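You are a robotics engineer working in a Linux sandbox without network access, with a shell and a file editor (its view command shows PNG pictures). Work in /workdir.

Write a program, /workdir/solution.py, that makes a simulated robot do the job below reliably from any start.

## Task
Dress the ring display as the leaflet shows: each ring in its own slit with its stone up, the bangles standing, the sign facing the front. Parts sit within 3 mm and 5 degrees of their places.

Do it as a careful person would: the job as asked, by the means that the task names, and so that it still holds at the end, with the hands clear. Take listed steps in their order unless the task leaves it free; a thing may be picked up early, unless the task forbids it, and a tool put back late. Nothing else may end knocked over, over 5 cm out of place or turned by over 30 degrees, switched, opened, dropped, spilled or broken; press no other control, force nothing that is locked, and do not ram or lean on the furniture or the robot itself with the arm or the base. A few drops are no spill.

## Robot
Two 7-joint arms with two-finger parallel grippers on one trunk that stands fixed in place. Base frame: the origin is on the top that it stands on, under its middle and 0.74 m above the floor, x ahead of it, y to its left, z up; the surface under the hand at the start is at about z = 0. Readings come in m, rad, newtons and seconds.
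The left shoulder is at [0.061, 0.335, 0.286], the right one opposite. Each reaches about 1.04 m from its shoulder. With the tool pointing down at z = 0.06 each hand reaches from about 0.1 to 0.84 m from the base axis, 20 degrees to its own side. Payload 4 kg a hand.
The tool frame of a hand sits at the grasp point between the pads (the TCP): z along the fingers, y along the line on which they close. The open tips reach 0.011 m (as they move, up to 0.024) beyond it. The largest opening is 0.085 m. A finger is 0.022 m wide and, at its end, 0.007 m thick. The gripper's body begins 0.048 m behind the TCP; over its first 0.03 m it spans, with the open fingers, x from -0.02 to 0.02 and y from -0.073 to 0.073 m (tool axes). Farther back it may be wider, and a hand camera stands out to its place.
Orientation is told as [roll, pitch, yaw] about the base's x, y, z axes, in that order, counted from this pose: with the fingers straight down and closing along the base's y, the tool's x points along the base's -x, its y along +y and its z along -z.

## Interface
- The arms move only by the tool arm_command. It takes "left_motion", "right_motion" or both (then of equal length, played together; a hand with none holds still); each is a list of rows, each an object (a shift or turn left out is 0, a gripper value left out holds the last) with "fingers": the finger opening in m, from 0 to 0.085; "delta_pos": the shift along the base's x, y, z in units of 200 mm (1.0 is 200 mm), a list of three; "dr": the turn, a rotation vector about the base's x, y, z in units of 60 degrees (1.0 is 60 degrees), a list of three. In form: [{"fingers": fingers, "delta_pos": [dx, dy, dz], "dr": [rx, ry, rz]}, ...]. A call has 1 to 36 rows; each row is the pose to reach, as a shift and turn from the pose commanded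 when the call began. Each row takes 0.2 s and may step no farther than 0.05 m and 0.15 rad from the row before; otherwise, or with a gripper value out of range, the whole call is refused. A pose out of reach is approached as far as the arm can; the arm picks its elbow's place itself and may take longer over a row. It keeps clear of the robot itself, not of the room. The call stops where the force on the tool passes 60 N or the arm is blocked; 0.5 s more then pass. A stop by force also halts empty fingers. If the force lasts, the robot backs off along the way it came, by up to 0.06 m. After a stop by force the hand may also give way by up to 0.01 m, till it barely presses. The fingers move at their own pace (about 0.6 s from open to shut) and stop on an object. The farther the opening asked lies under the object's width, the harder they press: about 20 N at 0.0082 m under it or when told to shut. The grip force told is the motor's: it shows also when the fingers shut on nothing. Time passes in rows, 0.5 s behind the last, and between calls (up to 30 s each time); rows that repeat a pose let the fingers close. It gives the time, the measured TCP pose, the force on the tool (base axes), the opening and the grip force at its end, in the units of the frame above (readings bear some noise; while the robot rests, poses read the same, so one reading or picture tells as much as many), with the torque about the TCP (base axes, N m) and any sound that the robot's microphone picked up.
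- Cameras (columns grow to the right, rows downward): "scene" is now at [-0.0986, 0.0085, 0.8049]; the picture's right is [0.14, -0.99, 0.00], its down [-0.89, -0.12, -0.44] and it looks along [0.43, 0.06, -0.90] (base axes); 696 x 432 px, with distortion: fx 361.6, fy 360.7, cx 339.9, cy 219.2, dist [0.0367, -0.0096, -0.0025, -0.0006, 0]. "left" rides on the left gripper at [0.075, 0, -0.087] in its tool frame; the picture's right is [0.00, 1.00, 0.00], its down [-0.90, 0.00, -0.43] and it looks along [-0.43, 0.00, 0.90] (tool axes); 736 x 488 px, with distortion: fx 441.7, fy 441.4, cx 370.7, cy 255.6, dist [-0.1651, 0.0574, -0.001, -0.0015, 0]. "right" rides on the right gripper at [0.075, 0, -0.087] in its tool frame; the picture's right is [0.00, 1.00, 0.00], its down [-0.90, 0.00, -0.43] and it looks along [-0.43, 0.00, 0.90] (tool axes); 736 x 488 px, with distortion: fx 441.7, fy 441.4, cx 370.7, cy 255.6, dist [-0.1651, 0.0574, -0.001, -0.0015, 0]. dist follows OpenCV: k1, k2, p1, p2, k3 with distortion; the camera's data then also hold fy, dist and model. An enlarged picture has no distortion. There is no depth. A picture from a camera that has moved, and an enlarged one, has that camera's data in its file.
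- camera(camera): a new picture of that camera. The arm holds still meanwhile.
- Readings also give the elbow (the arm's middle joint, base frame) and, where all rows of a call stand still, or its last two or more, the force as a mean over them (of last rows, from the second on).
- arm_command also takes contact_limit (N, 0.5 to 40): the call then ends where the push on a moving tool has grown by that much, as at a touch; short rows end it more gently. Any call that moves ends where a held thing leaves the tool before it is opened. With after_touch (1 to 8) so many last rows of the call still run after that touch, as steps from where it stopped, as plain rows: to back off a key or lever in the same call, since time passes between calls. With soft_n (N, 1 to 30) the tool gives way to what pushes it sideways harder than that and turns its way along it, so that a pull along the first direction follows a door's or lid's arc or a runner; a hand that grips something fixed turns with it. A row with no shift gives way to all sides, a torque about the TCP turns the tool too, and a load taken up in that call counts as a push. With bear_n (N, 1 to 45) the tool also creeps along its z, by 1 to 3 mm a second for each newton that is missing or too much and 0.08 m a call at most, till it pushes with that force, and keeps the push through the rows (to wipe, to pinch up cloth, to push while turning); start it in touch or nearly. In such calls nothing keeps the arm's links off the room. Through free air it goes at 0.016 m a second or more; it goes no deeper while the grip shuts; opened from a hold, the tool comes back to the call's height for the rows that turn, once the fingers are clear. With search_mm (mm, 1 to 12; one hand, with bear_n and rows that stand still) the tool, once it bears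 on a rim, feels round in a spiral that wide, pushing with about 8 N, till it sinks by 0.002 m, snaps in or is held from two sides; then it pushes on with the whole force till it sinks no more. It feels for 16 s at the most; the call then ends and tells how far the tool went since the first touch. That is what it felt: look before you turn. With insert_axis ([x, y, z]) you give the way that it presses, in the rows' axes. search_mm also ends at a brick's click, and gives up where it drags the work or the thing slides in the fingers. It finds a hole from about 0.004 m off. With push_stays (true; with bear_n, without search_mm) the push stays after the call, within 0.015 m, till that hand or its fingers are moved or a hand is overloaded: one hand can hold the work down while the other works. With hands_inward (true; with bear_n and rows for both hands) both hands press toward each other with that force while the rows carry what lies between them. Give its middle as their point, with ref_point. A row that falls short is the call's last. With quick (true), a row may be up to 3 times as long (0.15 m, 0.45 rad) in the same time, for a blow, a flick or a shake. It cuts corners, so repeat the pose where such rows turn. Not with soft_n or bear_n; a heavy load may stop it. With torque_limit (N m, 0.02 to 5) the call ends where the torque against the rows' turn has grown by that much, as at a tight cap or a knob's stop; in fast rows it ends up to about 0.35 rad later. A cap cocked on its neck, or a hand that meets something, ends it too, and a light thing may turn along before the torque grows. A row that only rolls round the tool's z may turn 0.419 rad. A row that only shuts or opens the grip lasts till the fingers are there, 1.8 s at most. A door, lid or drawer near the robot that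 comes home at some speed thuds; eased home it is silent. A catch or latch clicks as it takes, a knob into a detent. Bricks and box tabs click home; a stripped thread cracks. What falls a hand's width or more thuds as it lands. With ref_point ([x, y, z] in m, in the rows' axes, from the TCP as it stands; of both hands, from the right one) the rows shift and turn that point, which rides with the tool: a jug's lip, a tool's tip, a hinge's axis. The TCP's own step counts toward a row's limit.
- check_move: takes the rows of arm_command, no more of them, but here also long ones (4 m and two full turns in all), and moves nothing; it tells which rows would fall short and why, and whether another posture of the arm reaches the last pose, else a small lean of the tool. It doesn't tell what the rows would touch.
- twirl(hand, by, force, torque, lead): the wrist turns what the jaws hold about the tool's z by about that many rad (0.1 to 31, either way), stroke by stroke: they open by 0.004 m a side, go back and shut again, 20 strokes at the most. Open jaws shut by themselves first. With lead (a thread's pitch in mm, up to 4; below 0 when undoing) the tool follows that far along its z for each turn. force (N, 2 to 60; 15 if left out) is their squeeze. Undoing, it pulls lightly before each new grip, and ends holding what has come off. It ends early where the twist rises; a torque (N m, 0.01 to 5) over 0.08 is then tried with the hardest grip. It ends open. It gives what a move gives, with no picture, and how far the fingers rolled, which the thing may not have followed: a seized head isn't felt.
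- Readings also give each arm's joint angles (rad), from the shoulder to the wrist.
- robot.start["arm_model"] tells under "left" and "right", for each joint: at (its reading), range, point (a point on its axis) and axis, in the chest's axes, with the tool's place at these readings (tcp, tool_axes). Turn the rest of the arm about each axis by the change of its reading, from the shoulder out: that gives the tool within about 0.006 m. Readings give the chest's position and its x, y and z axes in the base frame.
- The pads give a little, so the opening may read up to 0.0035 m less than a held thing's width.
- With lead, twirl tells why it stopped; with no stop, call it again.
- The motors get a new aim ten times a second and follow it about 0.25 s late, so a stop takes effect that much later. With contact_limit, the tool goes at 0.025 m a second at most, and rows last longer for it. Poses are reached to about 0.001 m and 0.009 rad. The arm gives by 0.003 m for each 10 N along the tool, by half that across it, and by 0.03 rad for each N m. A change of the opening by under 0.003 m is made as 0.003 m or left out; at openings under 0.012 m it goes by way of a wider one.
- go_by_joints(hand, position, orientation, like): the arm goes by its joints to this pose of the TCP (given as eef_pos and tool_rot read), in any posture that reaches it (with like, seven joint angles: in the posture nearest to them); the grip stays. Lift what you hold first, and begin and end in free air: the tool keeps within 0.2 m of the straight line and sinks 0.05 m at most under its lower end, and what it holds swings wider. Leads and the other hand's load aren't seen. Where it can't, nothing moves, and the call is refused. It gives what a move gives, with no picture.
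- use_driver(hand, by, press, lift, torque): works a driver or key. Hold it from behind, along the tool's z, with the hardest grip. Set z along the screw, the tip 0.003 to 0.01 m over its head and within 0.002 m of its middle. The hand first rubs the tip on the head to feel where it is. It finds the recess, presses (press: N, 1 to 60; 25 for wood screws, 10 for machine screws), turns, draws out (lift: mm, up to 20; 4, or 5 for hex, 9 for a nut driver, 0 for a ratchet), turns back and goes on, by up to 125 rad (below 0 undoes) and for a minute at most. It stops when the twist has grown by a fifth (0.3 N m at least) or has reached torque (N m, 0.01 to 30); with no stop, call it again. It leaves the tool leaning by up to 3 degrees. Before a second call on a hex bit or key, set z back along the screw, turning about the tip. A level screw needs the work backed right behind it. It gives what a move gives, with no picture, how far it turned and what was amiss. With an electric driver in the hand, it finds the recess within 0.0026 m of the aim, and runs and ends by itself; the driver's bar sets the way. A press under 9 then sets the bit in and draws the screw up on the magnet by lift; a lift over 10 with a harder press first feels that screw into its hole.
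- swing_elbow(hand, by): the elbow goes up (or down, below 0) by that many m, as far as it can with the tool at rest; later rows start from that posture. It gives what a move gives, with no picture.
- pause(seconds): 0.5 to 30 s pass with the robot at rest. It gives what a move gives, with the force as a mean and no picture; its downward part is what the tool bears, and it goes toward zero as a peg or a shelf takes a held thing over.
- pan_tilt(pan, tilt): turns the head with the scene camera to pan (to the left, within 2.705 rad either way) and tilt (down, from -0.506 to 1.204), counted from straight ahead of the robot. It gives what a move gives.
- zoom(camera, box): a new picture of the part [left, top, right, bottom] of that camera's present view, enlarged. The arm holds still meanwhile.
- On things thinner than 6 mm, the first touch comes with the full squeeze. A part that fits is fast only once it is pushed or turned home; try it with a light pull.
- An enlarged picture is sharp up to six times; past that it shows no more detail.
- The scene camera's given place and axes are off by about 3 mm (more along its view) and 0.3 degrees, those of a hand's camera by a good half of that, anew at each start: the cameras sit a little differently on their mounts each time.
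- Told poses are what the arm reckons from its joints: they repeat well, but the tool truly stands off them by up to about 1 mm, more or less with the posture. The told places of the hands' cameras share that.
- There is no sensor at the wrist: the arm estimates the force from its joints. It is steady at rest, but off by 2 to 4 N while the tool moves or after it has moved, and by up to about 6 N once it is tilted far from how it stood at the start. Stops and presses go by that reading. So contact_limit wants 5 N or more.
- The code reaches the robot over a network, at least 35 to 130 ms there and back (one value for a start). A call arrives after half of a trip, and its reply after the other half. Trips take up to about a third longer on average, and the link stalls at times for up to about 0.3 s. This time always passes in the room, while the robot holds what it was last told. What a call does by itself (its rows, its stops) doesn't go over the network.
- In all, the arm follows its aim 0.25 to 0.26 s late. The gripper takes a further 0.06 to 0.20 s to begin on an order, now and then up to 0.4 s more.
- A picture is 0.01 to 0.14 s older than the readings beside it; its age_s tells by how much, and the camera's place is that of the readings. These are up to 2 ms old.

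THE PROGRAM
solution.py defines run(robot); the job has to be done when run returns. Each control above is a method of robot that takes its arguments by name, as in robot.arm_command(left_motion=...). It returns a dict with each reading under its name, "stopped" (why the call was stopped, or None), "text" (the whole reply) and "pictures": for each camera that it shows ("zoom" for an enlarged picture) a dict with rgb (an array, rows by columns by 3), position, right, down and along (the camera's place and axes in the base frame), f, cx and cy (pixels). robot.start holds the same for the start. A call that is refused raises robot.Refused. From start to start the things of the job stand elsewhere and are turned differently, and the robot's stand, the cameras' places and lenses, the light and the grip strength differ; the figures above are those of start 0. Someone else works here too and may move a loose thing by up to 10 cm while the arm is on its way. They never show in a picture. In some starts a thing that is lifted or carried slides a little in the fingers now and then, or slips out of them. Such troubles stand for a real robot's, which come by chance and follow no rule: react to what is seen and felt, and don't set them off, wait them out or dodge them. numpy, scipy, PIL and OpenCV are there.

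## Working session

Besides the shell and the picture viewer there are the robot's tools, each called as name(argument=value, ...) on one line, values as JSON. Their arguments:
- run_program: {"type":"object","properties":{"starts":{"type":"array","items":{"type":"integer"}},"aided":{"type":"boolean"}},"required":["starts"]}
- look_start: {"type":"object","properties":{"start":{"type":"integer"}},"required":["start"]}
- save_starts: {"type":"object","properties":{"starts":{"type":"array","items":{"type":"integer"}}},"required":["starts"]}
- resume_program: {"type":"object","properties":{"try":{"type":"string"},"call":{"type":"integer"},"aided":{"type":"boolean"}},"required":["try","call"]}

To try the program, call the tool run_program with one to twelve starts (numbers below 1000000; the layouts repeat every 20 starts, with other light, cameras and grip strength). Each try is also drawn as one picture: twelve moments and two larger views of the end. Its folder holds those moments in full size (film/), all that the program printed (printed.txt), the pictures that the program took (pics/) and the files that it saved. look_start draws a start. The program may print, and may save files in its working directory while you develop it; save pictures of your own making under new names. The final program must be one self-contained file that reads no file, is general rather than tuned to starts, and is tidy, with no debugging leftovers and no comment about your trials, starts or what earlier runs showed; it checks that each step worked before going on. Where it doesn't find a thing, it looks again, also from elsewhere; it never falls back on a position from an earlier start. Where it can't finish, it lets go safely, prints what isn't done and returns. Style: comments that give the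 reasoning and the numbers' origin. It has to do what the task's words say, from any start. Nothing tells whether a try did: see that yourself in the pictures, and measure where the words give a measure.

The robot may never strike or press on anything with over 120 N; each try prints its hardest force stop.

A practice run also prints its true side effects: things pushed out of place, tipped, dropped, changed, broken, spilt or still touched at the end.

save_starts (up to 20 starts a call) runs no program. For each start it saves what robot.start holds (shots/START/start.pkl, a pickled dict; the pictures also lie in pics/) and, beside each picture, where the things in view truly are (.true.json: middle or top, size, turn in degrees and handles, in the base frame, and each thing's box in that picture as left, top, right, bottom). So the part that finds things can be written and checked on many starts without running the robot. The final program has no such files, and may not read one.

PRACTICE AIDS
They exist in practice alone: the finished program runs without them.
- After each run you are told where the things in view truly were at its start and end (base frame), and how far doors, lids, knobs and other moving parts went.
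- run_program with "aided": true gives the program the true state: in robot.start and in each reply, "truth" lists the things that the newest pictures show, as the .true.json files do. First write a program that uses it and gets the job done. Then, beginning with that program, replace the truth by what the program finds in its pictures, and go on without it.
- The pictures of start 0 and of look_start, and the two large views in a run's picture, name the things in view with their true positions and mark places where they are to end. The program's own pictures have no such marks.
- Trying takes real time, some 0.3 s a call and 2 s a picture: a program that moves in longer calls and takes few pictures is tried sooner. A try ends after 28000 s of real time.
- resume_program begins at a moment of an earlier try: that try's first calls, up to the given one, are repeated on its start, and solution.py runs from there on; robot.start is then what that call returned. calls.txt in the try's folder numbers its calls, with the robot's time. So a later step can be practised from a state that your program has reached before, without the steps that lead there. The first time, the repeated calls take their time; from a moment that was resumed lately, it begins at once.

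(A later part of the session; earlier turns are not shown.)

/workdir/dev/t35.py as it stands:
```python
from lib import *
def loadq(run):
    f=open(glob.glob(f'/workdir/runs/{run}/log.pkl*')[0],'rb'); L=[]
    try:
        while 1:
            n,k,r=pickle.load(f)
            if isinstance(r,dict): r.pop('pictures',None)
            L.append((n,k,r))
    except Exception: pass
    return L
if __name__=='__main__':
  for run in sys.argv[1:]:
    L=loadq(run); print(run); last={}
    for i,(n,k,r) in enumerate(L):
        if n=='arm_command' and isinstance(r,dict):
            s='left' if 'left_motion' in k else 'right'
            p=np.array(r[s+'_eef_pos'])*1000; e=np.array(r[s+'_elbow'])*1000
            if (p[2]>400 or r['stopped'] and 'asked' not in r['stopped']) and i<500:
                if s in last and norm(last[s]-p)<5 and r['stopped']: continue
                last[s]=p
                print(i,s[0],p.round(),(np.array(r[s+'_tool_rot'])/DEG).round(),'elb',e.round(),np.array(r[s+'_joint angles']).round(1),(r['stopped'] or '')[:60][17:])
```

```bash
cd /workdir && cat src/70_table* src/80_planner*
```

```text
# ---------------------------------------------------------------- what is on the table

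WORK_AREA = (40, -640, 560, 580)
# The table top, the arms' pedestals and the head's mast.
FIXED = [box((-200, 900), 900, (-50, 0)), box((-70, 35), 40, (0, 900))] + [
    part + (60, y, 0) for y in (-330, 330) for part in (box(48, 24, (0, 345)), box(36, 36, (0, 345)), box(24, 48, (0, 345)))]


class Table:
    def __init__(self, robot):
        self.robot = robot
        self.stand, self.leaflet, self.basket = Thing("stand", STAND), Thing("leaflet", LEAFLET), Thing("basket", BASKET)
        self.parts = leaflet_steps(self.stand)
        self.background = None      # the scene camera's first view, less the parts

    def things(self, without=None):
        return [thing for thing in [self.stand, self.leaflet, self.basket] + self.parts
                if thing.pose is not None and thing is not without]

    def near(self, point, without=None):
        """The things that can hide some of a part at this point."""
        return [thing for thing in self.things(without) if norm(thing.pose[:3, 3] - point) < thing.shape.radius + 90]

    def obstacles(self, without=None):
        if self.stand.pose is None:
            # Before the first look: nothing stands over 120 high but the leaflet at the back.
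            room = placed_boxes(np.eye(4), np.array([box((0, 900), 900, (0, 120)), box((400, 900), 450, (0, 270))]))
        else:
            # The table stands in a corner, with walls to the left and behind.
            room = placed_boxes(self.stand.pose, np.array([box(900, (640, 900), 900), box((430, 900), 900, 900)]))
        return np.vstack([placed_boxes(np.eye(4), np.array(FIXED)), room]
                         + [thing.solids() for thing in self.things(without)])

    def clutter(self, without):
        """The obstacles that stand above the felt."""
        solids = self.obstacles(without)
        return solids[solids[:, 0, 2] > DECK_TOP + FELT]

    def zoom(self, wide, points):
        pixels = wide.project(points) - BORDER
        size = np.array(wide.usable.shape[::-1]) - 2 * BORDER
        corner_box = [*np.clip(pixels.min(0), 0, size - 20), *np.clip(pixels.max(0), 20, size)]
        return View.of(self.robot.zoom(camera="scene", box=[int(edge) for edge in corner_box])["pictures"]["zoom"])

    def survey(self):
        """Look over the table with the scene camera: check what is known, find what is not."""
        self.robot.pan_tilt(pan=0., tilt=1.2)
        wide = View.of(self.robot.camera(camera="scene")["pictures"]["scene"])
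        xs, ys = np.linspace(*WORK_AREA[::2], 3), np.linspace(*WORK_AREA[1::2], 5)
        tiles = [self.zoom(wide, corners(box((x0 - 12, x1 + 12), (y0 - 12, y1 + 12), (20, 20))))
                 for x0, x1 in zip(xs, xs[1:]) for y0, y1 in zip(ys, ys[1:])]
        view = overhead(tiles, WORK_AREA, 20, 0.7)
        guesses = sweep(DECK, view, pose(DECK_TOP * Z, np.arange(-45, 46, 5)[:, None] * DEG * Z), 8)[:3]
        found = fit(STAND, [view], guesses, 5, DEG) if guesses else None
        if found is None or found.quality < 0.45:
            raise Trouble("the deck is not to be seen")
        if self.stand.pose is None:
            # The camera judges distance worst, but the stand is known to lie flat on the table.
            self.stand.pose = pose(view.at_height(view.project(found.pose[None, :3, 3])[0], np.array(DECK_TOP)),
                                   rotvec(found.pose) * Z)
        correction = self.stand.pose @ inv(found.pose)
        if self.leaflet.pose is None:
            behind = self.zoom(wide, apply(self.stand.pose, corners(box((150, 360), 330, (-20, 260)))))
            behind.camera, wide.camera = correction @ behind.camera, correction @ wide.camera
            self.find_neighbours(behind, wide)
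        view.camera = correction @ view.camera
        view = overhead([view], WORK_AREA, 20, 0.7)
        view.white = self.deck_colour(view)
        self.blank_neighbours(view)
        for part in self.parts:
            # A host is mostly hidden by what sits in it, but is vouched for by that too.
            if part.pose is not None and not any(other.done and other.place.host is part for other in self.parts):
                self.confirm(part, view)
        self.search(view, self.background)
        if self.background is None:
            self.background = unexplained(view, [part for part in self.parts if part.pose is not None])

    def confirm(self, part, view):
        """A part that seems to have moved needs a closer look; one that is gone, a search."""
        evidence, found = self.weigh(part, view, part.pose, turn=5 * DEG)
        moved = norm(apply(found.pose - part.pose, part.shape.tinted), axis=1).mean()
        if found.coverage > 0.25 and (evidence == -np.inf or moved > 2.5):
            part.lose()

    def find_neighbours(self, behind, wide):
        """The leaflet leans back by 30 degrees behind the board; the basket is to its right."""
        def spread(xs, ys, z):
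            return self.stand.pose @ np.array([pose((x, y, z - DECK_TOP), turn * DEG * Z)
                                               for x in xs for y in ys for turn in (-6, 0, 6)])

        guesses = spread(range(170, 261, 30), range(-150, 151, 30), 2) @ pose(turn=29 * DEG * Y)
        self.leaflet.pose = fit(LEAFLET, [behind], guesses, (20, 20, 2), (0.01, 0.02, 0.07)).pose
        guesses = spread(range(95, 216, 30), range(-560, -469, 30), 0)
        self.basket.pose = fit(BASKET, [wide], guesses, (20, 20, 2), (0.005, 0.005, 0.07)).pose

    def blank_neighbours(self, view):
        view.blank(apply(self.leaflet.pose, corners(box(0, 212, (-2, 303)))))
        view.blank(apply(self.basket.pose, corners(box(136, 111, (0, 90)))))

    def deck_colour(self, view):
        """The median colour of the deck's rim, which no part covers."""
        pixels = view.project(apply(self.stand.pose, rim(box(69, 116, 0), 5)[:, :3]))
        return np.median(lookup(view.rgb, pixels[view.shows(pixels)]), axis=0)

    def weigh(self, part, view, guess, shift=0.8, turn=2 * DEG, tries=12, strict=True):
        """Fit a part near a guess, and tell how much speaks for its being there."""
        found = fit(part.shape, [view], guess, shift, turn, self.near(guess[:3, 3], part), tries)
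        if strict and not part.plausible(found, [view]):
            return -np.inf, found
        doubt = 0.15 * sum(norm(found.pose[:3, 3] - at) < 12 for at in part.missed)
        return found.score * min(found.variety / 0.3, 1) + TINT * part.match(view, found.pose) - doubt, found

    def vacant(self, part, at):
        """Whether a part at this pose would be clear of the other parts, slots aside."""
        others = [other for other in self.parts if other.pose is not None and other is not part]
        hosts = [other for other in others if other.shape is part.place.host.shape
                 and norm(at[:2, 3] - other.pose[:2, 3]) < other.shape.radius]
        solids = [other.solids() for other in others if other not in hosts]
        return not solids or clearance(placed_boxes(at[None], part.shape.solids), np.vstack(solids), 1)[0] > -2

    def ready(self, part):
        """Whether the part's place is there and free."""
        host = part.place.host
        return (host is self.stand or host.done) and self.vacant(part, part.place.pose)

    def seats(self, part):
        """The free places, in the holders and on the deck, that are made for such a part."""
        places = [Place(self.stand, pose(home), part.kind.sunk) for home in part.kind.homes]
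        places += [other.place for other in self.parts
                   if other.sort == part.sort and other.place.host.pose is not None]
        return [place for place in places if self.vacant(part, place.pose)]

    def search(self, view, background=None):
        """Look for the lost parts in an overhead view: upright in the slots first, then anywhere."""
        def take_best(tries, least):
            evidence, found = max(tries, key=lambda one: one[0], default=(-np.inf, None))
            if evidence > least:
                part.pose = found.pose

        def in_seats(count):
            return [self.weigh(part, view, guess, turn=5 * DEG) for seat in self.seats(part)
                    for guess in part.seated(seat.pose)[:count] if part.match(view, guess) > 0.4]

        for part in self.parts:
            if part.pose is None and part.kind.homes:
                take_best(in_seats(1), 0.2)
        fresh = view if background is None else view.keeping(~steady(view, background))
        for part in self.parts:
            if part.pose is None:
                rest = unexplained(fresh, [thing for thing in [self.stand] + self.parts if thing.pose is not None])
                hints = sweep(part.shape, rest, part.kind.stances, part.kind.blur, part.colour)[:12]
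                rough = [self.weigh(part, rest, self.rested(part, hint, view.eye), (3, 3, 1.5), 6 * DEG, strict=False)
                         for hint in hints]
                # A closer try at the first hint and at the best two of the rough fits.
                rough = rough[:1] + sorted(rough[1:], key=lambda one: -one[0])[:2]
                tries = [self.weigh(part, rest, self.rested(part, found.pose, view.eye), (3, 3, 1.5), 8 * DEG, 60)
                         for _, found in rough]
                take_best([one for one in tries + in_seats(None) if self.vacant(part, one[1].pose)], 0.15)

    def ground(self, point, without):
        """The height of whatever is under a point."""
        drop = point[2]
        for thing in self.near(point, without):
            enter, leave = ray_spans(apply(inv(thing.pose), point[None]), -thing.pose[None, 2, :3], thing.shape.solids)
            drop = enter[(leave > enter) & (leave > 0)].min(initial=drop)
        return point[2] - drop

    def lying(self, part, at):
        """The pose nearest to `at` in which the part would lie at rest on the ground."""
        rests = (part.kind.rests[:, None] @ part.kind.turns).reshape(-1, 4, 4)
        ups = rests[:, 2, :3] @ at[:3, :3].T
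        rest = ups[:, 2].argmax()
        height = self.ground(at[:3, 3] + 3 * Z, part) + rests[rest, 2, 3]
        return nudged(at, (height - at[2, 3]) * Z, swing(ups[rest], Z))

    def suited(self, part, grip):
        """The grip for the part as it lies now: a flat one is taken from straight above, on the ground."""
        tool = part.pose @ grip.tool
        if not grip.flat or angle_between(tool[:3, 2], -Z) > 40 * DEG:
            return grip
        tips = tool @ pose(tip(grip.width) * Z)
        ground = max(self.ground(tips[:3, 3] + 4 * Z + side * grip.width / 2 * tips[:3, 1], part) for side in (1, -1))
        tips = nudged(tips, (ground + 0.5 - tips[2, 3]) * Z, swing(tips[:3, 2], -Z))
        return replace(grip, tool=inv(part.pose) @ tips @ pose(-tip(grip.width) * Z))

    def rested(self, part, guess, eye):
        """The guess moved along the line of sight until the part rests on something."""
        way = unit(guess[:3, 3] - eye)
        poses = nudged(guess, np.arange(25, -60, -1)[:, None] * way)
        free = clearance(placed_boxes(poses, part.shape.solids), self.obstacles(part), 1) > -1.5
        return poses[free.argmax()] if free.any() else guess


# ---------------------------------------------------------------- choosing grips

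@dataclass
class Plan:
    """How an arm takes a part and where it brings it: to a place, or to the other hand's grip."""
    arm: Arm
    grip: Grip
    goal: np.ndarray        # the part's pose there
    place: Place = None
    next_grip: Grip = None


def hand_room(tools, gap, obstacles):
    """The room round a hand at these poses. It is taken 2 mm back, since it may well end
    near the ground, but not near a wall."""
    return clearance(placed_boxes(tools @ pose(-2 * Z), hand_boxes(gap)), obstacles, 5)


def opening(tool, width, obstacles):
    """As wide an opening round a part as its neighbours allow."""
    gaps = [min(width + 2 * spare, OPEN) for spare in (6, 5, 4, 3, 2)]
    rooms = [hand_room(tool[None], gap, obstacles)[0] for gap in gaps]
    return next(gap for gap, room in zip(gaps, rooms) if room > min(2.5, rooms[-1] - 0.4))


class Planner:
    def __init__(self, table, arms):
        self.table, self.arms = table, arms

    def rate(self, part, poses, grips, steepest=45 * DEG):
        """The cost of each arm's holding the part at each pose by each grip; inf where it cannot."""
        tools = (poses[:, None] @ np.array([grip.tool for grip in grips])).reshape(-1, 4, 4)
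        widths = np.tile([grip.width for grip in grips], len(poses))
        lean = angle_between(tools[:, :3, 2], -Z)
        costs = np.full((len(self.arms), len(tools)), np.inf)
        upright = lean < steepest
        if upright.any():
            costs[:, upright] = [arm.effort(tools[upright]) + (lean[upright] / (15 * DEG)) ** 2 for arm in self.arms]
        obstacles, possible = self.table.obstacles(part), np.isfinite(costs).any(0)
        for width in set(widths[possible]):
            which = possible & (widths == width)
            room = hand_room(tools[which], width + 4, obstacles)
            costs[:, which] += np.where(room > 1, 1.5 * (5 - room), np.inf)
        return costs.reshape(len(self.arms), len(poses), len(grips))

    def plan(self, part):
        """The best way on for a part: to its place, else to the other hand, else to a refuge."""
        holding = [arm.load is part for arm in self.arms]
        if any(holding):
            arm = self.arms[holding.index(True)]
            grips, taking = [Grip(inv(arm.hold), arm.gap)], np.where(holding, 0, np.inf)[:, None]
        else:
            grips = [self.table.suited(part, grip) for grip in part.kind.grips]
            # An arm that is at work goes on, unless the other does clearly better.
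            taking = (self.rate(part, part.pose[None], grips)[:, 0] + [grip.cost for grip in grips]
                      + [[2 * arm.parked] for arm in self.arms])
            possible = np.isfinite(taking).any(0)
            grips, taking = list(np.array(grips)[possible]), taking[:, possible]
        plan = None
        if grips and self.table.ready(part):
            plan = self.direct(part, grips, taking, [part.place]) or self.handover(part, grips, taking)
        if grips and not plan:
            plan = self.direct(part, grips, taking, self.refuges(part))
        if not plan:
            raise Trouble(f"no grip or no way for the {part.name}")
        return plan

    def direct(self, part, grips, taking, places):
        if not places:
            return None
        turns = part.kind.turns
        goals = np.vstack([nudged(place.pose, place.drop * Z) @ turns for place in places])
        costs = self.rate(part, goals, grips) + taking[:, None]
        costs += np.repeat([place.cost for place in places], len(turns))[:, None]
        if np.isinf(costs).all():
            return None
        arm, goal, grip = np.unravel_index(costs.argmin(), costs.shape)
        return Plan(self.arms[arm], grips[grip], goals[goal], places[goal // len(turns)])

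    def handover(self, part, grips, taking):
        seconds = [grip for grip in part.kind.grips if not grip.flat]
        goals = nudged(part.place.pose, part.place.drop * Z) @ part.kind.turns
        putting = self.rate(part, goals, seconds).min(1) + [grip.cost for grip in seconds]
        ways = [np.array([grip.tool[:3, 2] for grip in some]) for some in (grips, seconds)]
        # The hands meet in a V of about a right angle.
        spread = (angle_between(ways[0][:, None], ways[1]) - np.pi / 2) / (30 * DEG)
        costs = taking[:, :, None] + putting[::-1, None] + np.where(abs(spread) < 1, 2 * spread ** 2, np.inf)
        for rank in np.argsort(costs, axis=None)[:min(np.isfinite(costs).sum(), 300)]:
            giver, first, second = np.unravel_index(rank, costs.shape)
            meeting = self.meeting(part, giver, grips[first], seconds[second])
            if meeting is not None:
                return Plan(self.arms[giver], grips[first], meeting, next_grip=seconds[second])
        return None

    def meeting(self, part, giver, first, second):
        """A pose in the air at which one hand can take the part from the other, or None.
        The hands form a V, each leaning toward its own side."""
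        ways = first.tool[:3, 2], second.tool[:3, 2]
        hands = [placed_boxes(grip.tool, hand_boxes(grip.width + 9)) for grip in (first, second)]
        if clearance(hands[0][None], hands[1], 5)[0] < 2.5:
            return None
        up, left = -unit(ways[0] + ways[1]), unit(ways[1] - ways[0]) * np.sign(self.arms[giver].shoulder[1])
        level = np.eye(4)
        level[:3, :3] = [np.cross(left, up), left, up]
        poses = np.array([pose((x, y, z), turn * DEG * Z) @ level for x in (260, 310, 360) for y in (-70, 0, 70)
                          for z in (90, 120, 160, 200) for turn in (-25, 0, 25)])
        costs = self.rate(part, poses, [first, second], 65 * DEG)
        costs = costs[giver, :, 0] + costs[1 - giver, :, 1] + poses[:, 2, 3] / 40
        # Both hands need room to come and go.
        obstacles = self.table.obstacles(part)
        for grip in (first, second):
            costs[clearance(placed_boxes(poses @ grip.tool, hand_boxes(OPEN)), obstacles, 20) < 15] = np.inf
        return poses[costs.argmin()] if np.isfinite(costs).any() else None

    def open_spots(self, part):
        """The points on the felt that have most room round them."""
        spots = apply(self.table.stand.pose, grid(range(-50, 101, 25), range(-300, 301, 25), [FELT]))
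        room = clearance(placed_boxes(pose(spots + 3 * Z), box(1, 1, 1)[None]), self.table.clutter(part), 110)
        room -= 0.03 * norm(spots[:, :2] - HUB, axis=1)
        return spots[np.argsort(-room)[:3]]

    def refuges(self, part):
        """Where a part can wait: in a free slot of its holder, or lying in the open on the felt."""
        stand = self.table.stand
        slots = [seat for seat in self.table.seats(part) if seat.host is stand and part.kind.homes]
        spots = [inv(stand.pose) @ pose(spot) @ rest for spot in self.open_spots(part) for rest in part.kind.rests]
        return slots + [Place(stand, spot, cost=4) for spot in spots if self.table.vacant(part, stand.pose @ spot)]
```

```bash
cd /workdir && cat src/90_job*; cat dev/t38.py dev/t39.py dev/lib.py
```

```text
# ---------------------------------------------------------------- the job

TALLEST = 85    # the top of the sign
TOUCH = 6       # N; the force reading wanders by up to 4 while the tool moves
PATIENCE = 7    # tries at one part before the others get their turn
ROUNDS = 3      # of such tries, before it is given up


class Job:
    def __init__(self, robot):
        self.table = Table(robot)
        self.arms = [Arm(robot, side) for side in ("left", "right")]
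        self.planner = Planner(self.table, self.arms)
        self.fumbles = 0    # troubles in a row with something in the fingers

    # ---- getting about

    def other(self, arm):
        return self.arms[arm is self.arms[0]]

    def obstacles(self, arm, without=None):
        other = self.other(arm)
        return np.vstack([self.table.obstacles(without or arm.load), placed_boxes(other.pose, hand_boxes(other.gap))])

    def travel(self, arm, *goals):
        """Go to the first of the goals to which there is a way."""
        if arm.parked:
            arm.go_by_joints(READY)
        for goal in goals:
            poses = arm.route(goal, self.obstacles(arm))
            if poses is not None:
                return arm.journey(poses)
            arm.failed.append(goal)
        if arm.aim[2, 3] < 200:
            # Backing out gives the next try more room to start from.
            arm.go(arm.aim @ pose(-25 * Z), 10, 2 * TOUCH)
        raise Trouble(f"no way for the {arm.side} arm")

    def park(self, arm):
        if not arm.parked:
            ready = arm.station(READY)
            self.travel(arm, ready, nudged(ready, (-40, 0, 20)), nudged(ready, (0, ready[1, 3], 20)))
            arm.go_by_joints(PARKED)

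    def calibrate(self, arm):
        """Before an arm's first work its camera is checked against its fingers and the deck."""
        self.park(self.other(arm))
        arm.fingers(OPEN)
        self.travel(arm, *[self.table.stand.pose @ pose((x, 0, z), turn * Z) @ DOWN
                           for turn in (np.pi, 0) for x, z in ((-10, 75), (30, 110))])
        for gap in (OPEN, 60, 40):
            arm.fingers(gap)
            picture = arm.picture()
            if arm.calibrate(picture):
                break
        view = arm.view(picture)
        if not self.anchor(arm, view, 5):
            arm.go(nudged(arm.aim, (10, 10, 10)))
            raise Trouble(f"the {arm.side} camera does not make out the deck")
        arm.white = self.table.deck_colour(view)

    # ---- seeing

    def hiding(self, arm, part):
        """What may hide some of a part from an arm's camera."""
        other = self.other(arm)
        hand = [] if other.parked else [Thing("hand", Shape([BAND], finger_boxes(other.gap)), other.pose)]
        return self.table.near(part.pose[:3, 3], part) + hand

    def anchor(self, arm, view, slack=1.2):
        """Bring the view and the arm's readings into agreement with the stand, if enough of it shows."""
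        stand = self.table.stand
        others = [part for part in self.table.parts if part.pose is not None and apart(part.pose, arm.pose)[0] < 250]
        found = fit(STAND, [view], stand.pose, slack, 0.25 * DEG, others, tries=int(10 * slack))
        if found.quality < 0.45 or found.coverage < 0.08:
            return False
        correction = stand.pose @ inv(found.pose)
        view.camera = correction @ view.camera
        arm.shift((correction @ arm.pose - arm.pose)[:3, 3])
        return True

    def look(self, arm):
        view = arm.look()
        self.anchor(arm, view)
        return view

    def see(self, arm, part, views, shift, turn):
        """Measure a part in an arm's views; it is lost if it is not there."""
        others, kind = self.hiding(arm, part), part.kind
        fits = [fit(part.shape, views, part.pose, shift, turn, others, 60)]
        # A seat or the ground fixes a part better than a picture can, unless the picture speaks against that.
        seats = [seat.pose for seat in self.table.seats(part) if apart(seat.pose, part.pose)[0] < 6]
        if seats:
            fits.append(fit(part.shape, views, part.seated(seats[0]), kind.play[:3], np.array(kind.play[3:]) * DEG,
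                            others, 20, seats[0][:3, :3]))
        elif part not in self.held():
            lying = self.table.lying(part, fits[0].pose)
            distance, angle = apart(lying, fits[0].pose)
            if distance < 4 and angle < 15 * DEG:
                fits.append(fit(part.shape, views, lying, (2, 2, 0.4), np.array([0.7, 0.7, 4]) * DEG, others))
        found = fits[-1] if fits[-1].score > fits[0].score - 0.03 * len(views) else fits[0]
        # The hand's shadow shifts all colours, so the part need only look more like itself than like its fellows.
        likes = {other: max(other.match(view, found.pose) for view in views)
                 for other in self.table.parts if other.shape is part.shape}
        if found.quality < kind.least or found.coverage < 0.15 or likes[part] < 0.5 * max(likes.values()):
            part.missed.append(part.pose[:3, 3])
            part.lose()
            raise Trouble(f"the {part.name} is not where it was")
        part.settle(found.pose)

    def see_host(self, arm, host, view):
        """A host has some play in its own place, and is pushed about by what goes into it."""
        if host is not self.table.stand:
            found = fit(host.shape, [view], host.pose, (0.6, 0.6, 0.02), np.array([0.02, 0.02, 0.7]) * DEG,
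                        self.hiding(arm, host))
            if found.coverage > 0.1 and found.quality > 0.8 * host.kind.least:
                host.pose = found.pose
            elif found.coverage > 0.3:
                host.lose()
                raise Trouble(f"the {host.name} is not where it was")

    def see_load(self, arm, view):
        """Measure how the part lies in the fingers. They fix it sideways, but it can slide and swing."""
        part, axes = arm.load, arm.pose[:3, :3]
        pivot = apply(inv(arm.hold), (tip(arm.gap) - 3) * Z[None])[0]

        def near(guesses, slide, tilt, tries):
            return fit(part.shape, [view], guesses, (slide, 0.3, slide), np.array([part.kind.askew, tilt, 2]) * DEG,
                       (), tries, axes, pivot)

        close, wide = near(part.pose, 1, 2, 24), near(part.pose, 5, 10, 90)
        found = wide if wide.score > close.score + 0.04 else close
        if found.quality < part.kind.least:
            slid = [nudged(part.pose @ pose(pivot), axes @ (x, 0, 3), axes @ Y * tilt * DEG) @ pose(-pivot)
                    for x in np.array([-0.4, 0, 0.4]) * part.shape.radius for tilt in range(-60, 61, 20)]
            found = max(found, near(slid, 5, 10, 126), key=lambda one: one.score)
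        if found.quality < 0.8 * part.kind.least:
            raise Trouble(f"the {part.name} is not to be seen between the fingers")
        arm.hold, part.pose = inv(arm.pose) @ found.pose, found.pose

    def bring(self, arm, at):
        """Carry the load to a pose and measure it there. Returns the view."""
        tool = at @ inv(arm.hold)
        self.travel(arm, tool @ pose((0, 5, -10)))
        earlier = arm.look()
        arm.go(tool, 5, TOUCH)
        view = self.look(arm)
        # What has kept its place in the picture moves with the hand.
        self.see_load(arm, view.keeping(steady(view, earlier)))
        return view

    def survey(self):
        for arm in self.arms:
            self.park(arm)
        self.table.survey()

    def find(self, part):
        """Survey the table; if the part does not show, go over the table with a hand's camera."""
        self.survey()
        last = HUB if part.last is None else part.last[:2, 3]
        spots = sorted(grid((220, 400), range(-450, 451, 180), [0])[:, :2], key=lambda spot: norm(spot - last))
        for spot in [last] + spots:
            if part.pose is None:
                self.search_from(*spot)
        if part.pose is None:
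            part.tries += PATIENCE - 2
            raise Trouble(f"the {part.name} is not to be found")

    def search_from(self, x, y):
        tools = pose((x, y, 170), np.arange(8)[:, None] * np.pi / 4 * Z) @ DOWN
        costs = np.array([arm.effort(tools) + 2 * arm.parked for arm in self.arms])
        costs[:, hand_room(tools, OPEN, self.table.obstacles()) < 5] = np.inf
        if np.isfinite(costs).any():
            which, tool = np.unravel_index(costs.argmin(), costs.shape)
            arm = self.arms[which]
            self.park(self.other(arm))
            arm.fingers(OPEN)
            self.travel(arm, tools[tool])
            view = overhead([self.look(arm)], (x - 220, y - 220, x + 220, y + 220), 20, 0.7)
            self.table.blank_neighbours(view)
            self.table.search(view)

    # ---- handling

    def check_room(self, arm, part, tool, gap):
        if hand_room(tool[None], gap, self.obstacles(arm, part))[0] < 0.3 or arm.posture(tool[None])[0] < -8:
            arm.failed.append(tool)
            raise Trouble(f"no room or no reach for the hand at the {part.name}")

    def approach(self, arm, part, grip):
        """Come up to the part in two steps, measuring it at each. Returns the grip as it suits the part then."""
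        gap = opening(part.pose @ grip.tool, grip.width, self.obstacles(arm, part))
        # How far the tool has to stand back for the fingertips to be clear of the part.
        outline = np.vstack([corners(solid) for solid in part.shape.solids])
        clear = min(tip(gap) - apply(inv(grip.tool), outline)[:, 2].min(), 25) + 5
        # The first look is from above all that stands on the table, in case the part is not as
        # it seemed, and from one side, since a bangle or the sign shows only its edge from the grip.
        tool = part.pose @ grip.tool @ pose(-(clear + 20) * Z)
        tool = nudged(tool, max(TALLEST + tip(gap) + 15 - tool[2, 3], 0) * Z)
        looks = tool @ pose(np.outer((30, -30, 0), Y))
        self.travel(arm, *looks[np.argsort(arm.effort(looks) + (0, 0, 3))])
        arm.fingers(gap)
        views = [self.look(arm)]
        self.see(arm, part, views, 3, 7 * DEG)
        if not part.done:
            tool = part.pose @ self.table.suited(part, grip).tool
            if apart(tool, arm.aim)[1] > 20 * DEG:
                raise Trouble(f"the {part.name} lies otherwise than it seemed to")
            self.check_room(arm, part, tool, gap)
            self.travel(arm, tool @ pose(-clear * Z))
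            self.see(arm, part, views + [arm.look()], 1, 3 * DEG)
        return self.table.suited(part, grip)

    def grasp(self, arm, part, grip):
        tool, gap = part.pose @ grip.tool, arm.gap
        # The fingertips swing forward as they shut.
        swing_out = tip(grip.width) - tip(gap)
        touched = arm.go(tool @ pose((swing_out + 2.5) * grip.flat * Z), 2, TOUCH)
        if touched and (inv(arm.pose) @ tool)[2, 3] > 1.5:
            arm.failed.append(tool)
            arm.go(arm.aim @ pose(-25 * Z), 10)
            raise Trouble(f"the fingers met something on their way to the {part.name}")
        if touched or grip.flat:
            arm.go(arm.aim @ pose(((inv(arm.aim) @ arm.pose)[2, 3] - swing_out - 0.5) * Z))
        arm.fingers(0)
        if not max(grip.width - 3.5, 0.8) < arm.gap < grip.width + 2:
            arm.failed.append(tool)
            arm.fingers(gap)
            arm.go(arm.aim @ pose(-25 * Z), 10)
            raise Trouble(f"the fingers did not shut on the {part.name} as they should")
        # The fingers centre the part and square it to themselves.
        hold = inv(arm.pose) @ part.pose
        arm.hold = nudged(hold, (inv(grip.tool) - hold)[1, 3] * Y, swing(hold[:3, :3] @ grip.tool[:3, 1], Y))
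        arm.load, arm.shut_at = part, arm.gap

    def take(self, part, plan):
        """Take the part and lift it: slowly out of its slot, then above whatever may lie about."""
        arm = plan.arm
        self.park(self.other(arm))
        grip = self.approach(arm, part, plan.grip)
        if not part.done:
            self.grasp(arm, part, grip)
            part.tries += 1
            lowest = apply(part.pose, corners(part.shape.bounds))[:, 2].min()
            arm.go(nudged(arm.aim, 14 * Z), 4)
            arm.go(nudged(arm.aim, max(30 - lowest, 8) * Z), 15)

    def release(self, arm):
        gap = opening(arm.pose, arm.gap + 1, self.obstacles(arm))
        arm.load = None
        arm.fingers(max(gap, 13))
        arm.go(arm.aim @ pose(-30 * Z), 10)

    def put(self, plan):
        """Bring the load into the place, let it go and see how it sits."""
        arm, part, place = plan.arm, plan.arm.load, plan.place
        turn = inv(nudged(place.pose, place.drop * Z)) @ plan.goal

        def above(height):
            return nudged(place.pose @ turn, height * Z)

        view = self.bring(arm, above(place.depth + 12))
        self.see_host(arm, place.host, view)
        distance, angle = apart(above(place.depth + 12), part.pose)
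        if distance > 5 or angle > 7 * DEG:
            raise Trouble(f"the {part.name} has slid in the fingers")
        self.check_room(arm, part, above(place.drop) @ inv(arm.hold), arm.gap + 4)
        arm.go(above(place.depth + 4) @ inv(arm.hold), 5)
        arm.go(above(place.drop or -3) @ inv(arm.hold), 1.5, TOUCH)
        if part.pose[2, 3] > above(place.drop + 2.2)[2, 3]:
            arm.go(above(place.depth + 12) @ inv(arm.hold), 5)
            raise Trouble(f"the {part.name} did not go in")
        self.release(arm)
        part.pose = nudged(part.pose, -place.drop * Z)
        view = self.look(arm)
        self.see_host(arm, place.host, view)
        self.see(arm, part, [view], 1.2, 3 * DEG)

    def hand_over(self, plan):
        giver, taker, part = plan.arm, self.other(plan.arm), plan.arm.load
        self.bring(giver, plan.goal)
        self.grasp(taker, part, self.approach(taker, part, plan.next_grip))
        self.release(giver)
        self.park(giver)

    def set_down(self, arm):
        """Lower the load, however it hangs, onto open felt until it touches, and let it go."""
        part = arm.load
        with suppress(Trouble):
            self.park(self.other(arm))
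            self.travel(arm, *[nudged(arm.aim, spot + (part.shape.radius + 15) * Z - part.pose[:3, 3], turn * DEG * Z)
                               for turn in (0, 40, -40) for spot in self.planner.open_spots(part)])
        with suppress(Trouble):
            arm.go(nudged(arm.aim, -part.pose[2, 3] * Z), 3, TOUCH)
        if arm.load:
            self.release(arm)
        part.lose()

    # ---- the whole

    def held(self):
        return [arm.load for arm in self.arms if arm.load]

    def next_part(self):
        """The part in hand, else the first of the leaflet's that can be got on with."""
        waiting = [part for part in self.table.parts if not part.done and part.tries < ROUNDS * PATIENCE
                   and (part.pose is None or self.table.ready(part))]
        return min(self.held() or waiting, key=lambda part: part.tries // PATIENCE, default=None)

    def step(self, part):
        """Do the next thing for a part, from whatever state it is in."""
        holders = [arm for arm in self.arms if arm.load is part]
        if holders and self.fumbles >= 5:
            self.set_down(holders[0])
        elif holders:
            plan = self.planner.plan(part)
            self.park(self.other(plan.arm))
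            (self.put if plan.place else self.hand_over)(plan)
        elif part.pose is None:
            self.find(part)
        else:
            self.take(part, self.planner.plan(part))

    def work(self):
        while part := self.next_part():
            try:
                self.step(part)
            except Trouble as trouble:
                print(f"Trying again: {trouble}.")
                part.tries += 1
                self.fumbles += 1
            if not self.held():
                self.fumbles = 0

    def insist(self, action, *arguments):
        """Try an action a few times over. Returns whether it worked."""
        for _ in range(4):
            try:
                action(*arguments)
                return True
            except Trouble as trouble:
                print(f"Trying again: {trouble}.")
        return False

    def run(self):
        if self.insist(self.survey) and all(self.insist(self.calibrate, arm) for arm in self.arms):
            # A survey with the hands clear tells whether everything has stayed where it was put.
            for _ in range(4):
                self.work()
                if self.insist(self.survey) and not self.next_part():
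                    break
        undone = [part.name for part in self.table.parts if not part.done]
        print(f"Not done: {', '.join(undone)}." if undone else "The display is dressed.")


def run(robot):
    Job(robot).run()
from lib import *
def pics(run,calls):
    f=open(glob.glob(f'/workdir/runs/{run}/log.pkl*')[0],'rb'); out={}; i=0
    while i<=max(calls):
        n,k,r=pickle.load(f)
        if i in calls: out[i]=cv2.imdecode(list(r['pictures'].values())[0]['rgb'],1)[...,::-1]
        i+=1
    return [out[c] for c in calls]
if __name__=='__main__':
    ims=[];lab=[]
    for a in sys.argv[1:]:
        run,c=a.split(':'); c=[int(x) for x in c.split(',')]; ims+=pics(run,c); lab+=[f'{run} {x}' for x in c]
    s=1 if len(ims)<=4 else .7
    mont([cv2.resize(np.ascontiguousarray(i),None,fx=s,fy=s,interpolation=cv2.INTER_AREA) for i in ims],2 if len(ims)<=4 else 3,labels=lab)
from t35 import *
L=loadq(sys.argv[1])
for i in range(int(sys.argv[2]),int(sys.argv[3])):
    n,k,r=L[i]
    if n=='arm_command':
        s='left' if 'left_motion' in k else 'right'; m=k[s+'_motion']
        print(i,s[0],len(m),'d',(np.array(m[-1].get('delta_pos',[0]*3))*200).round(1),m[-1].get('fingers',''),k.get('contact_limit',''),'t%.1f'%r['time'],(np.array(r[s+'_eef_pos'])*1000).round(1),(np.array(r[s+'_tool_rot'])/DEG).round(1),'gap %.1f'%(1000*r[s+'_finger_gap']),r[s+'_finger_force'],np.round(r[s+'_wrist_force'],1),np.round(r[s+'_joint angles'],1),(r['stopped'] or '')[:70])
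    elif n not in('pause','camera','zoom'): print(i,n,k if n!='check_move' else '',r if isinstance(r,str) else r['text'][:150].replace('\n',' '))
import glob,pickle,time,sys,json,types
import numpy as np
SRC=''.join(open(f).read() for f in sorted(glob.glob('/workdir/src/[0-9]*.py')))
exec(compile(SRC,'src','exec'),globals())
np.set_printoptions(precision=2,suppress=True,linewidth=180)
def draw(view,items,s=2,crop=None,blur=1,others=(),size=None):
    im=view.rgb[...,::-1].copy(); im[view.usable==0]=im[view.usable==0]//2+np.uint8([40,0,0])
    allu=[]
    marks=[]
    for shape,T in items:
        sg=Sighting(view,shape,T[None],others); sup=sg.measure(T[None],blur)[0][0]
        P,_=shape.outline(apply(inv(T),view.eye[None])[None]); u=view.project(apply(T,P[0])); allu.append(u)
        marks+=[(a,b) for a,b,c in zip(u,sup,sg.seen[0]) if c]
    x0=y0=0
    if crop:
        u=np.vstack(allu); c=(u.min(0)+u.max(0))/2; h=max((u.max(0)-u.min(0)).max()/2+crop,10); x0,y0=c-h; s=(size or 480)/(2*h)
        im=cv2.warpAffine(im,np.array([[s,0,(.5-x0)*s-.5],[0,s,(.5-y0)*s-.5]]),(size or 480,)*2,flags=cv2.INTER_CUBIC)
    else: im=cv2.resize(im,None,fx=s,fy=s,interpolation=cv2.INTER_CUBIC)
    for a,b in marks:
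        cv2.circle(im,tuple(int(x) for x in ((a-(x0,y0)+.5)*s-.5)*16),20,(0,int(255*min(1,b*1.5)),int(255*min(1,2*(1-b)))),-1,16,4)
    return im
def mont(ims,cols,out='/workdir/v/a.png',labels=None):
    ims=list(ims); h=max(i.shape[0] for i in ims); w=max(i.shape[1] for i in ims)
    ims=[cv2.copyMakeBorder(i,0,h-i.shape[0],0,w-i.shape[1],0) for i in ims]
    for i,l in zip(ims,labels or []): cv2.putText(i,str(l),(3,14),0,.5,(0,255,255),1)
    while len(ims)%cols: ims.append(ims[0]*0)
    cv2.imwrite(out,np.vstack([np.hstack(ims[i:i+cols]) for i in range(0,len(ims),cols)]))
def show(T): return np.r_[T[:3,3],rotvec(T)/DEG]
def load(run):
    f=open(glob.glob(f'/workdir/runs/{run}/log.pkl*')[0],'rb'); L=pickle.load(f)
    if isinstance(L,tuple):
        L=[L]
        try:
            while 1: L.append(pickle.load(f))
        except Exception: pass
    for n,k,r in L[1:]:
        if isinstance(r,dict):
            for p in r['pictures'].values(): p['rgb']=cv2.imdecode(p['rgb'],1)
    return L
def hand_views(L,fingers=False):
    rb=types.SimpleNamespace(start=L[0][2]); A={k:Arm(rb,k) for k in ('left','right')}; out=[]; N={}; done=set()
    for k,a in A.items():
        n=a.mount.copy(); n[:3,3]=(75,0,-87.4); N[k]=(n,(a.pose@a.mount-a.pose@n)[:3,3])
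    for i,(n,k,r) in enumerate(L):
        if n in('arm_command','pause') and isinstance(r,dict):
            for a in A.values(): a.read(r)
        if n=='camera' and k['camera']!='scene':
            a=A[k['camera']]; p=r['pictures'][a.side]
            if L[i-1][0]!='pause': a.pose=nudged(told_camera(p),-N[a.side][1])@inv(N[a.side][0])
            if a.side not in done and a.gap>80 and a.calibrate(p): done.add(a.side)
            v=a.view(p,fingers); v.tool=a.pose; v.gap=a.gap; v.i=i; v.truth=r.get('truth'); v.side=a.side; out.append(v)
    return out
def old_views(run='004_start0',fingers=False):
    C=np.load('/workdir/dev/cam4.npy'); C=pose(C[:3]*1000,C[3:]); out=[]
    for p in pickle.load(open(f'/workdir/runs/{run}/log.pkl','rb')):
        v=View.of(p,nudged(told_camera(p),(1.33,-.3,-.05))@C); T=pose(p['tcp']*1000); T[:3,:3]=p['R']; v.tool=T; v.gap=p['gap']*1000; v.truth=p.get('truth')
        if not fingers:
            for b in finger_boxes(v.gap): v.blank(apply(T,corners(b)),2)
        out.append(v)
    return out
SH={24:(0,-100,0),25:(0,0,0),29:(-50,-100,0),31:(0,50,0),34:(0,0,0),38:(0,0,0)}
def mosaic(s,grain=.7):
    L=load(f'010_start{s}'); Zs=[r['pictures']['zoom'] for n,k,r in L if n=='zoom']
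    return overhead([View.of(z) for z in Zs[1:]],(50,-650,550,520),20,grain),View.of(Zs[0]),View.of([r['pictures']['scene'] for n,k,r in L if n=='camera'][0] if 0 else [r['pictures']['scene'] for n,k,r in L if n=='camera' and k['camera']=='scene'][0])
Ob=lambda shape,T:types.SimpleNamespace(shape=shape,pose=T)
def plane(view,T,lo,hi,s,grid):
    a,b=np.meshgrid(np.arange(lo[0],hi[0],s),np.arange(hi[1],lo[1],-s))
    u=view.project(apply(T,np.stack([a,b,0*a],-1).reshape(-1,3))).reshape(a.shape+(2,)).astype(np.float32)
    im=cv2.remap(view.rgb,u,None,cv2.INTER_CUBIC)[...,::-1].copy()
    for x in np.arange(np.ceil(lo[0]/grid)*grid,hi[0],grid): c=int(round((x-lo[0])/s)); im[::6,min(c,im.shape[1]-1)]=(0,255,0); cv2.putText(im,'%.0f'%x,(c,10),0,.35,(0,0,255))
    for x in np.arange(np.ceil(lo[1]/grid)*grid,hi[1],grid): c=int(round((hi[1]-x)/s)); im[min(c,im.shape[0]-1),::6]=(0,255,0); cv2.putText(im,'%.0f'%x,(0,c),0,.35,(0,0,255))
    return im
def tune(make,p0,groups,blurs=(3,1.8,1,1),sig=3.,others=None):
    """groups: [views, pose, shift slack, turn slack]; joint GN over params and poses; make(p,g)->Shape"""
    names=list(p0); p=np.array([p0[k] for k in names],float); G=[list(g) for g in groups]; T0=[g[1].copy() for g in G]; n=len(p)
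    for blur in blurs:
        for it in range(4):
            N=n+6*len(G); H=np.zeros((N,N)); b=np.zeros(N); H[:n,:n]+=np.eye(n)/sig**2; q=[]
            for gi,g in enumerate(G):
                mk=lambda p:make(types.SimpleNamespace(**dict(zip(names,p))),g); sh=mk(p); alt=[mk(p+1e-4*np.eye(n)[j]) for j in range(n)]; T=g[1]
                ix=np.r_[np.arange(n),n+6*gi+np.arange(6)]; sl=np.r_[np.broadcast_to(g[2],3),np.broadcast_to(g[3],3)]
                d=inv(T0[gi])@T; H[ix[n:],ix[n:]]+=1/sl**2; b[ix[n:]]-=np.r_[d[:3,3],rotvec(d)]/sl**2
                for v in g[0]:
                    sg=Sighting(v,sh,T[None],others(g) if others else ()); s,w,J=[x[0] for x in sg.measure(T[None],blur)]; e=apply(inv(T),v.eye[None])[None]; P=sh.outline(e)[0][0]
                    Jp=np.stack([((a.outline(e)[0][0]-P)/1e-4*J[:,:3]).sum(1) if len(a.points)==len(P) else 0*s for a in alt],1); J=np.hstack([Jp,J]); W=s*4/blur**2
                    H[np.ix_(ix,ix)]+=J.T@(J*W[:,None]); b[ix]+=J.T@(W*w); q.append(s.sum()/max(sg.seen.sum(),1))
            st=np.linalg.solve(H,b); p+=st[:n]
            for gi,g in enumerate(G): g[1]=g[1]@pose(st[n+6*gi:][:3],st[n+6*gi:][3:6])
    sd=np.sqrt(np.diag(inv(H)))
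    print(' '.join('%s=%.2f(%.2f)'%(k,x,e) for k,x,e in zip(names,p,sd)),'| q %.2f'%np.mean(q))
    return types.SimpleNamespace(**dict(zip(names,p))),[g[1] for g in G]
```

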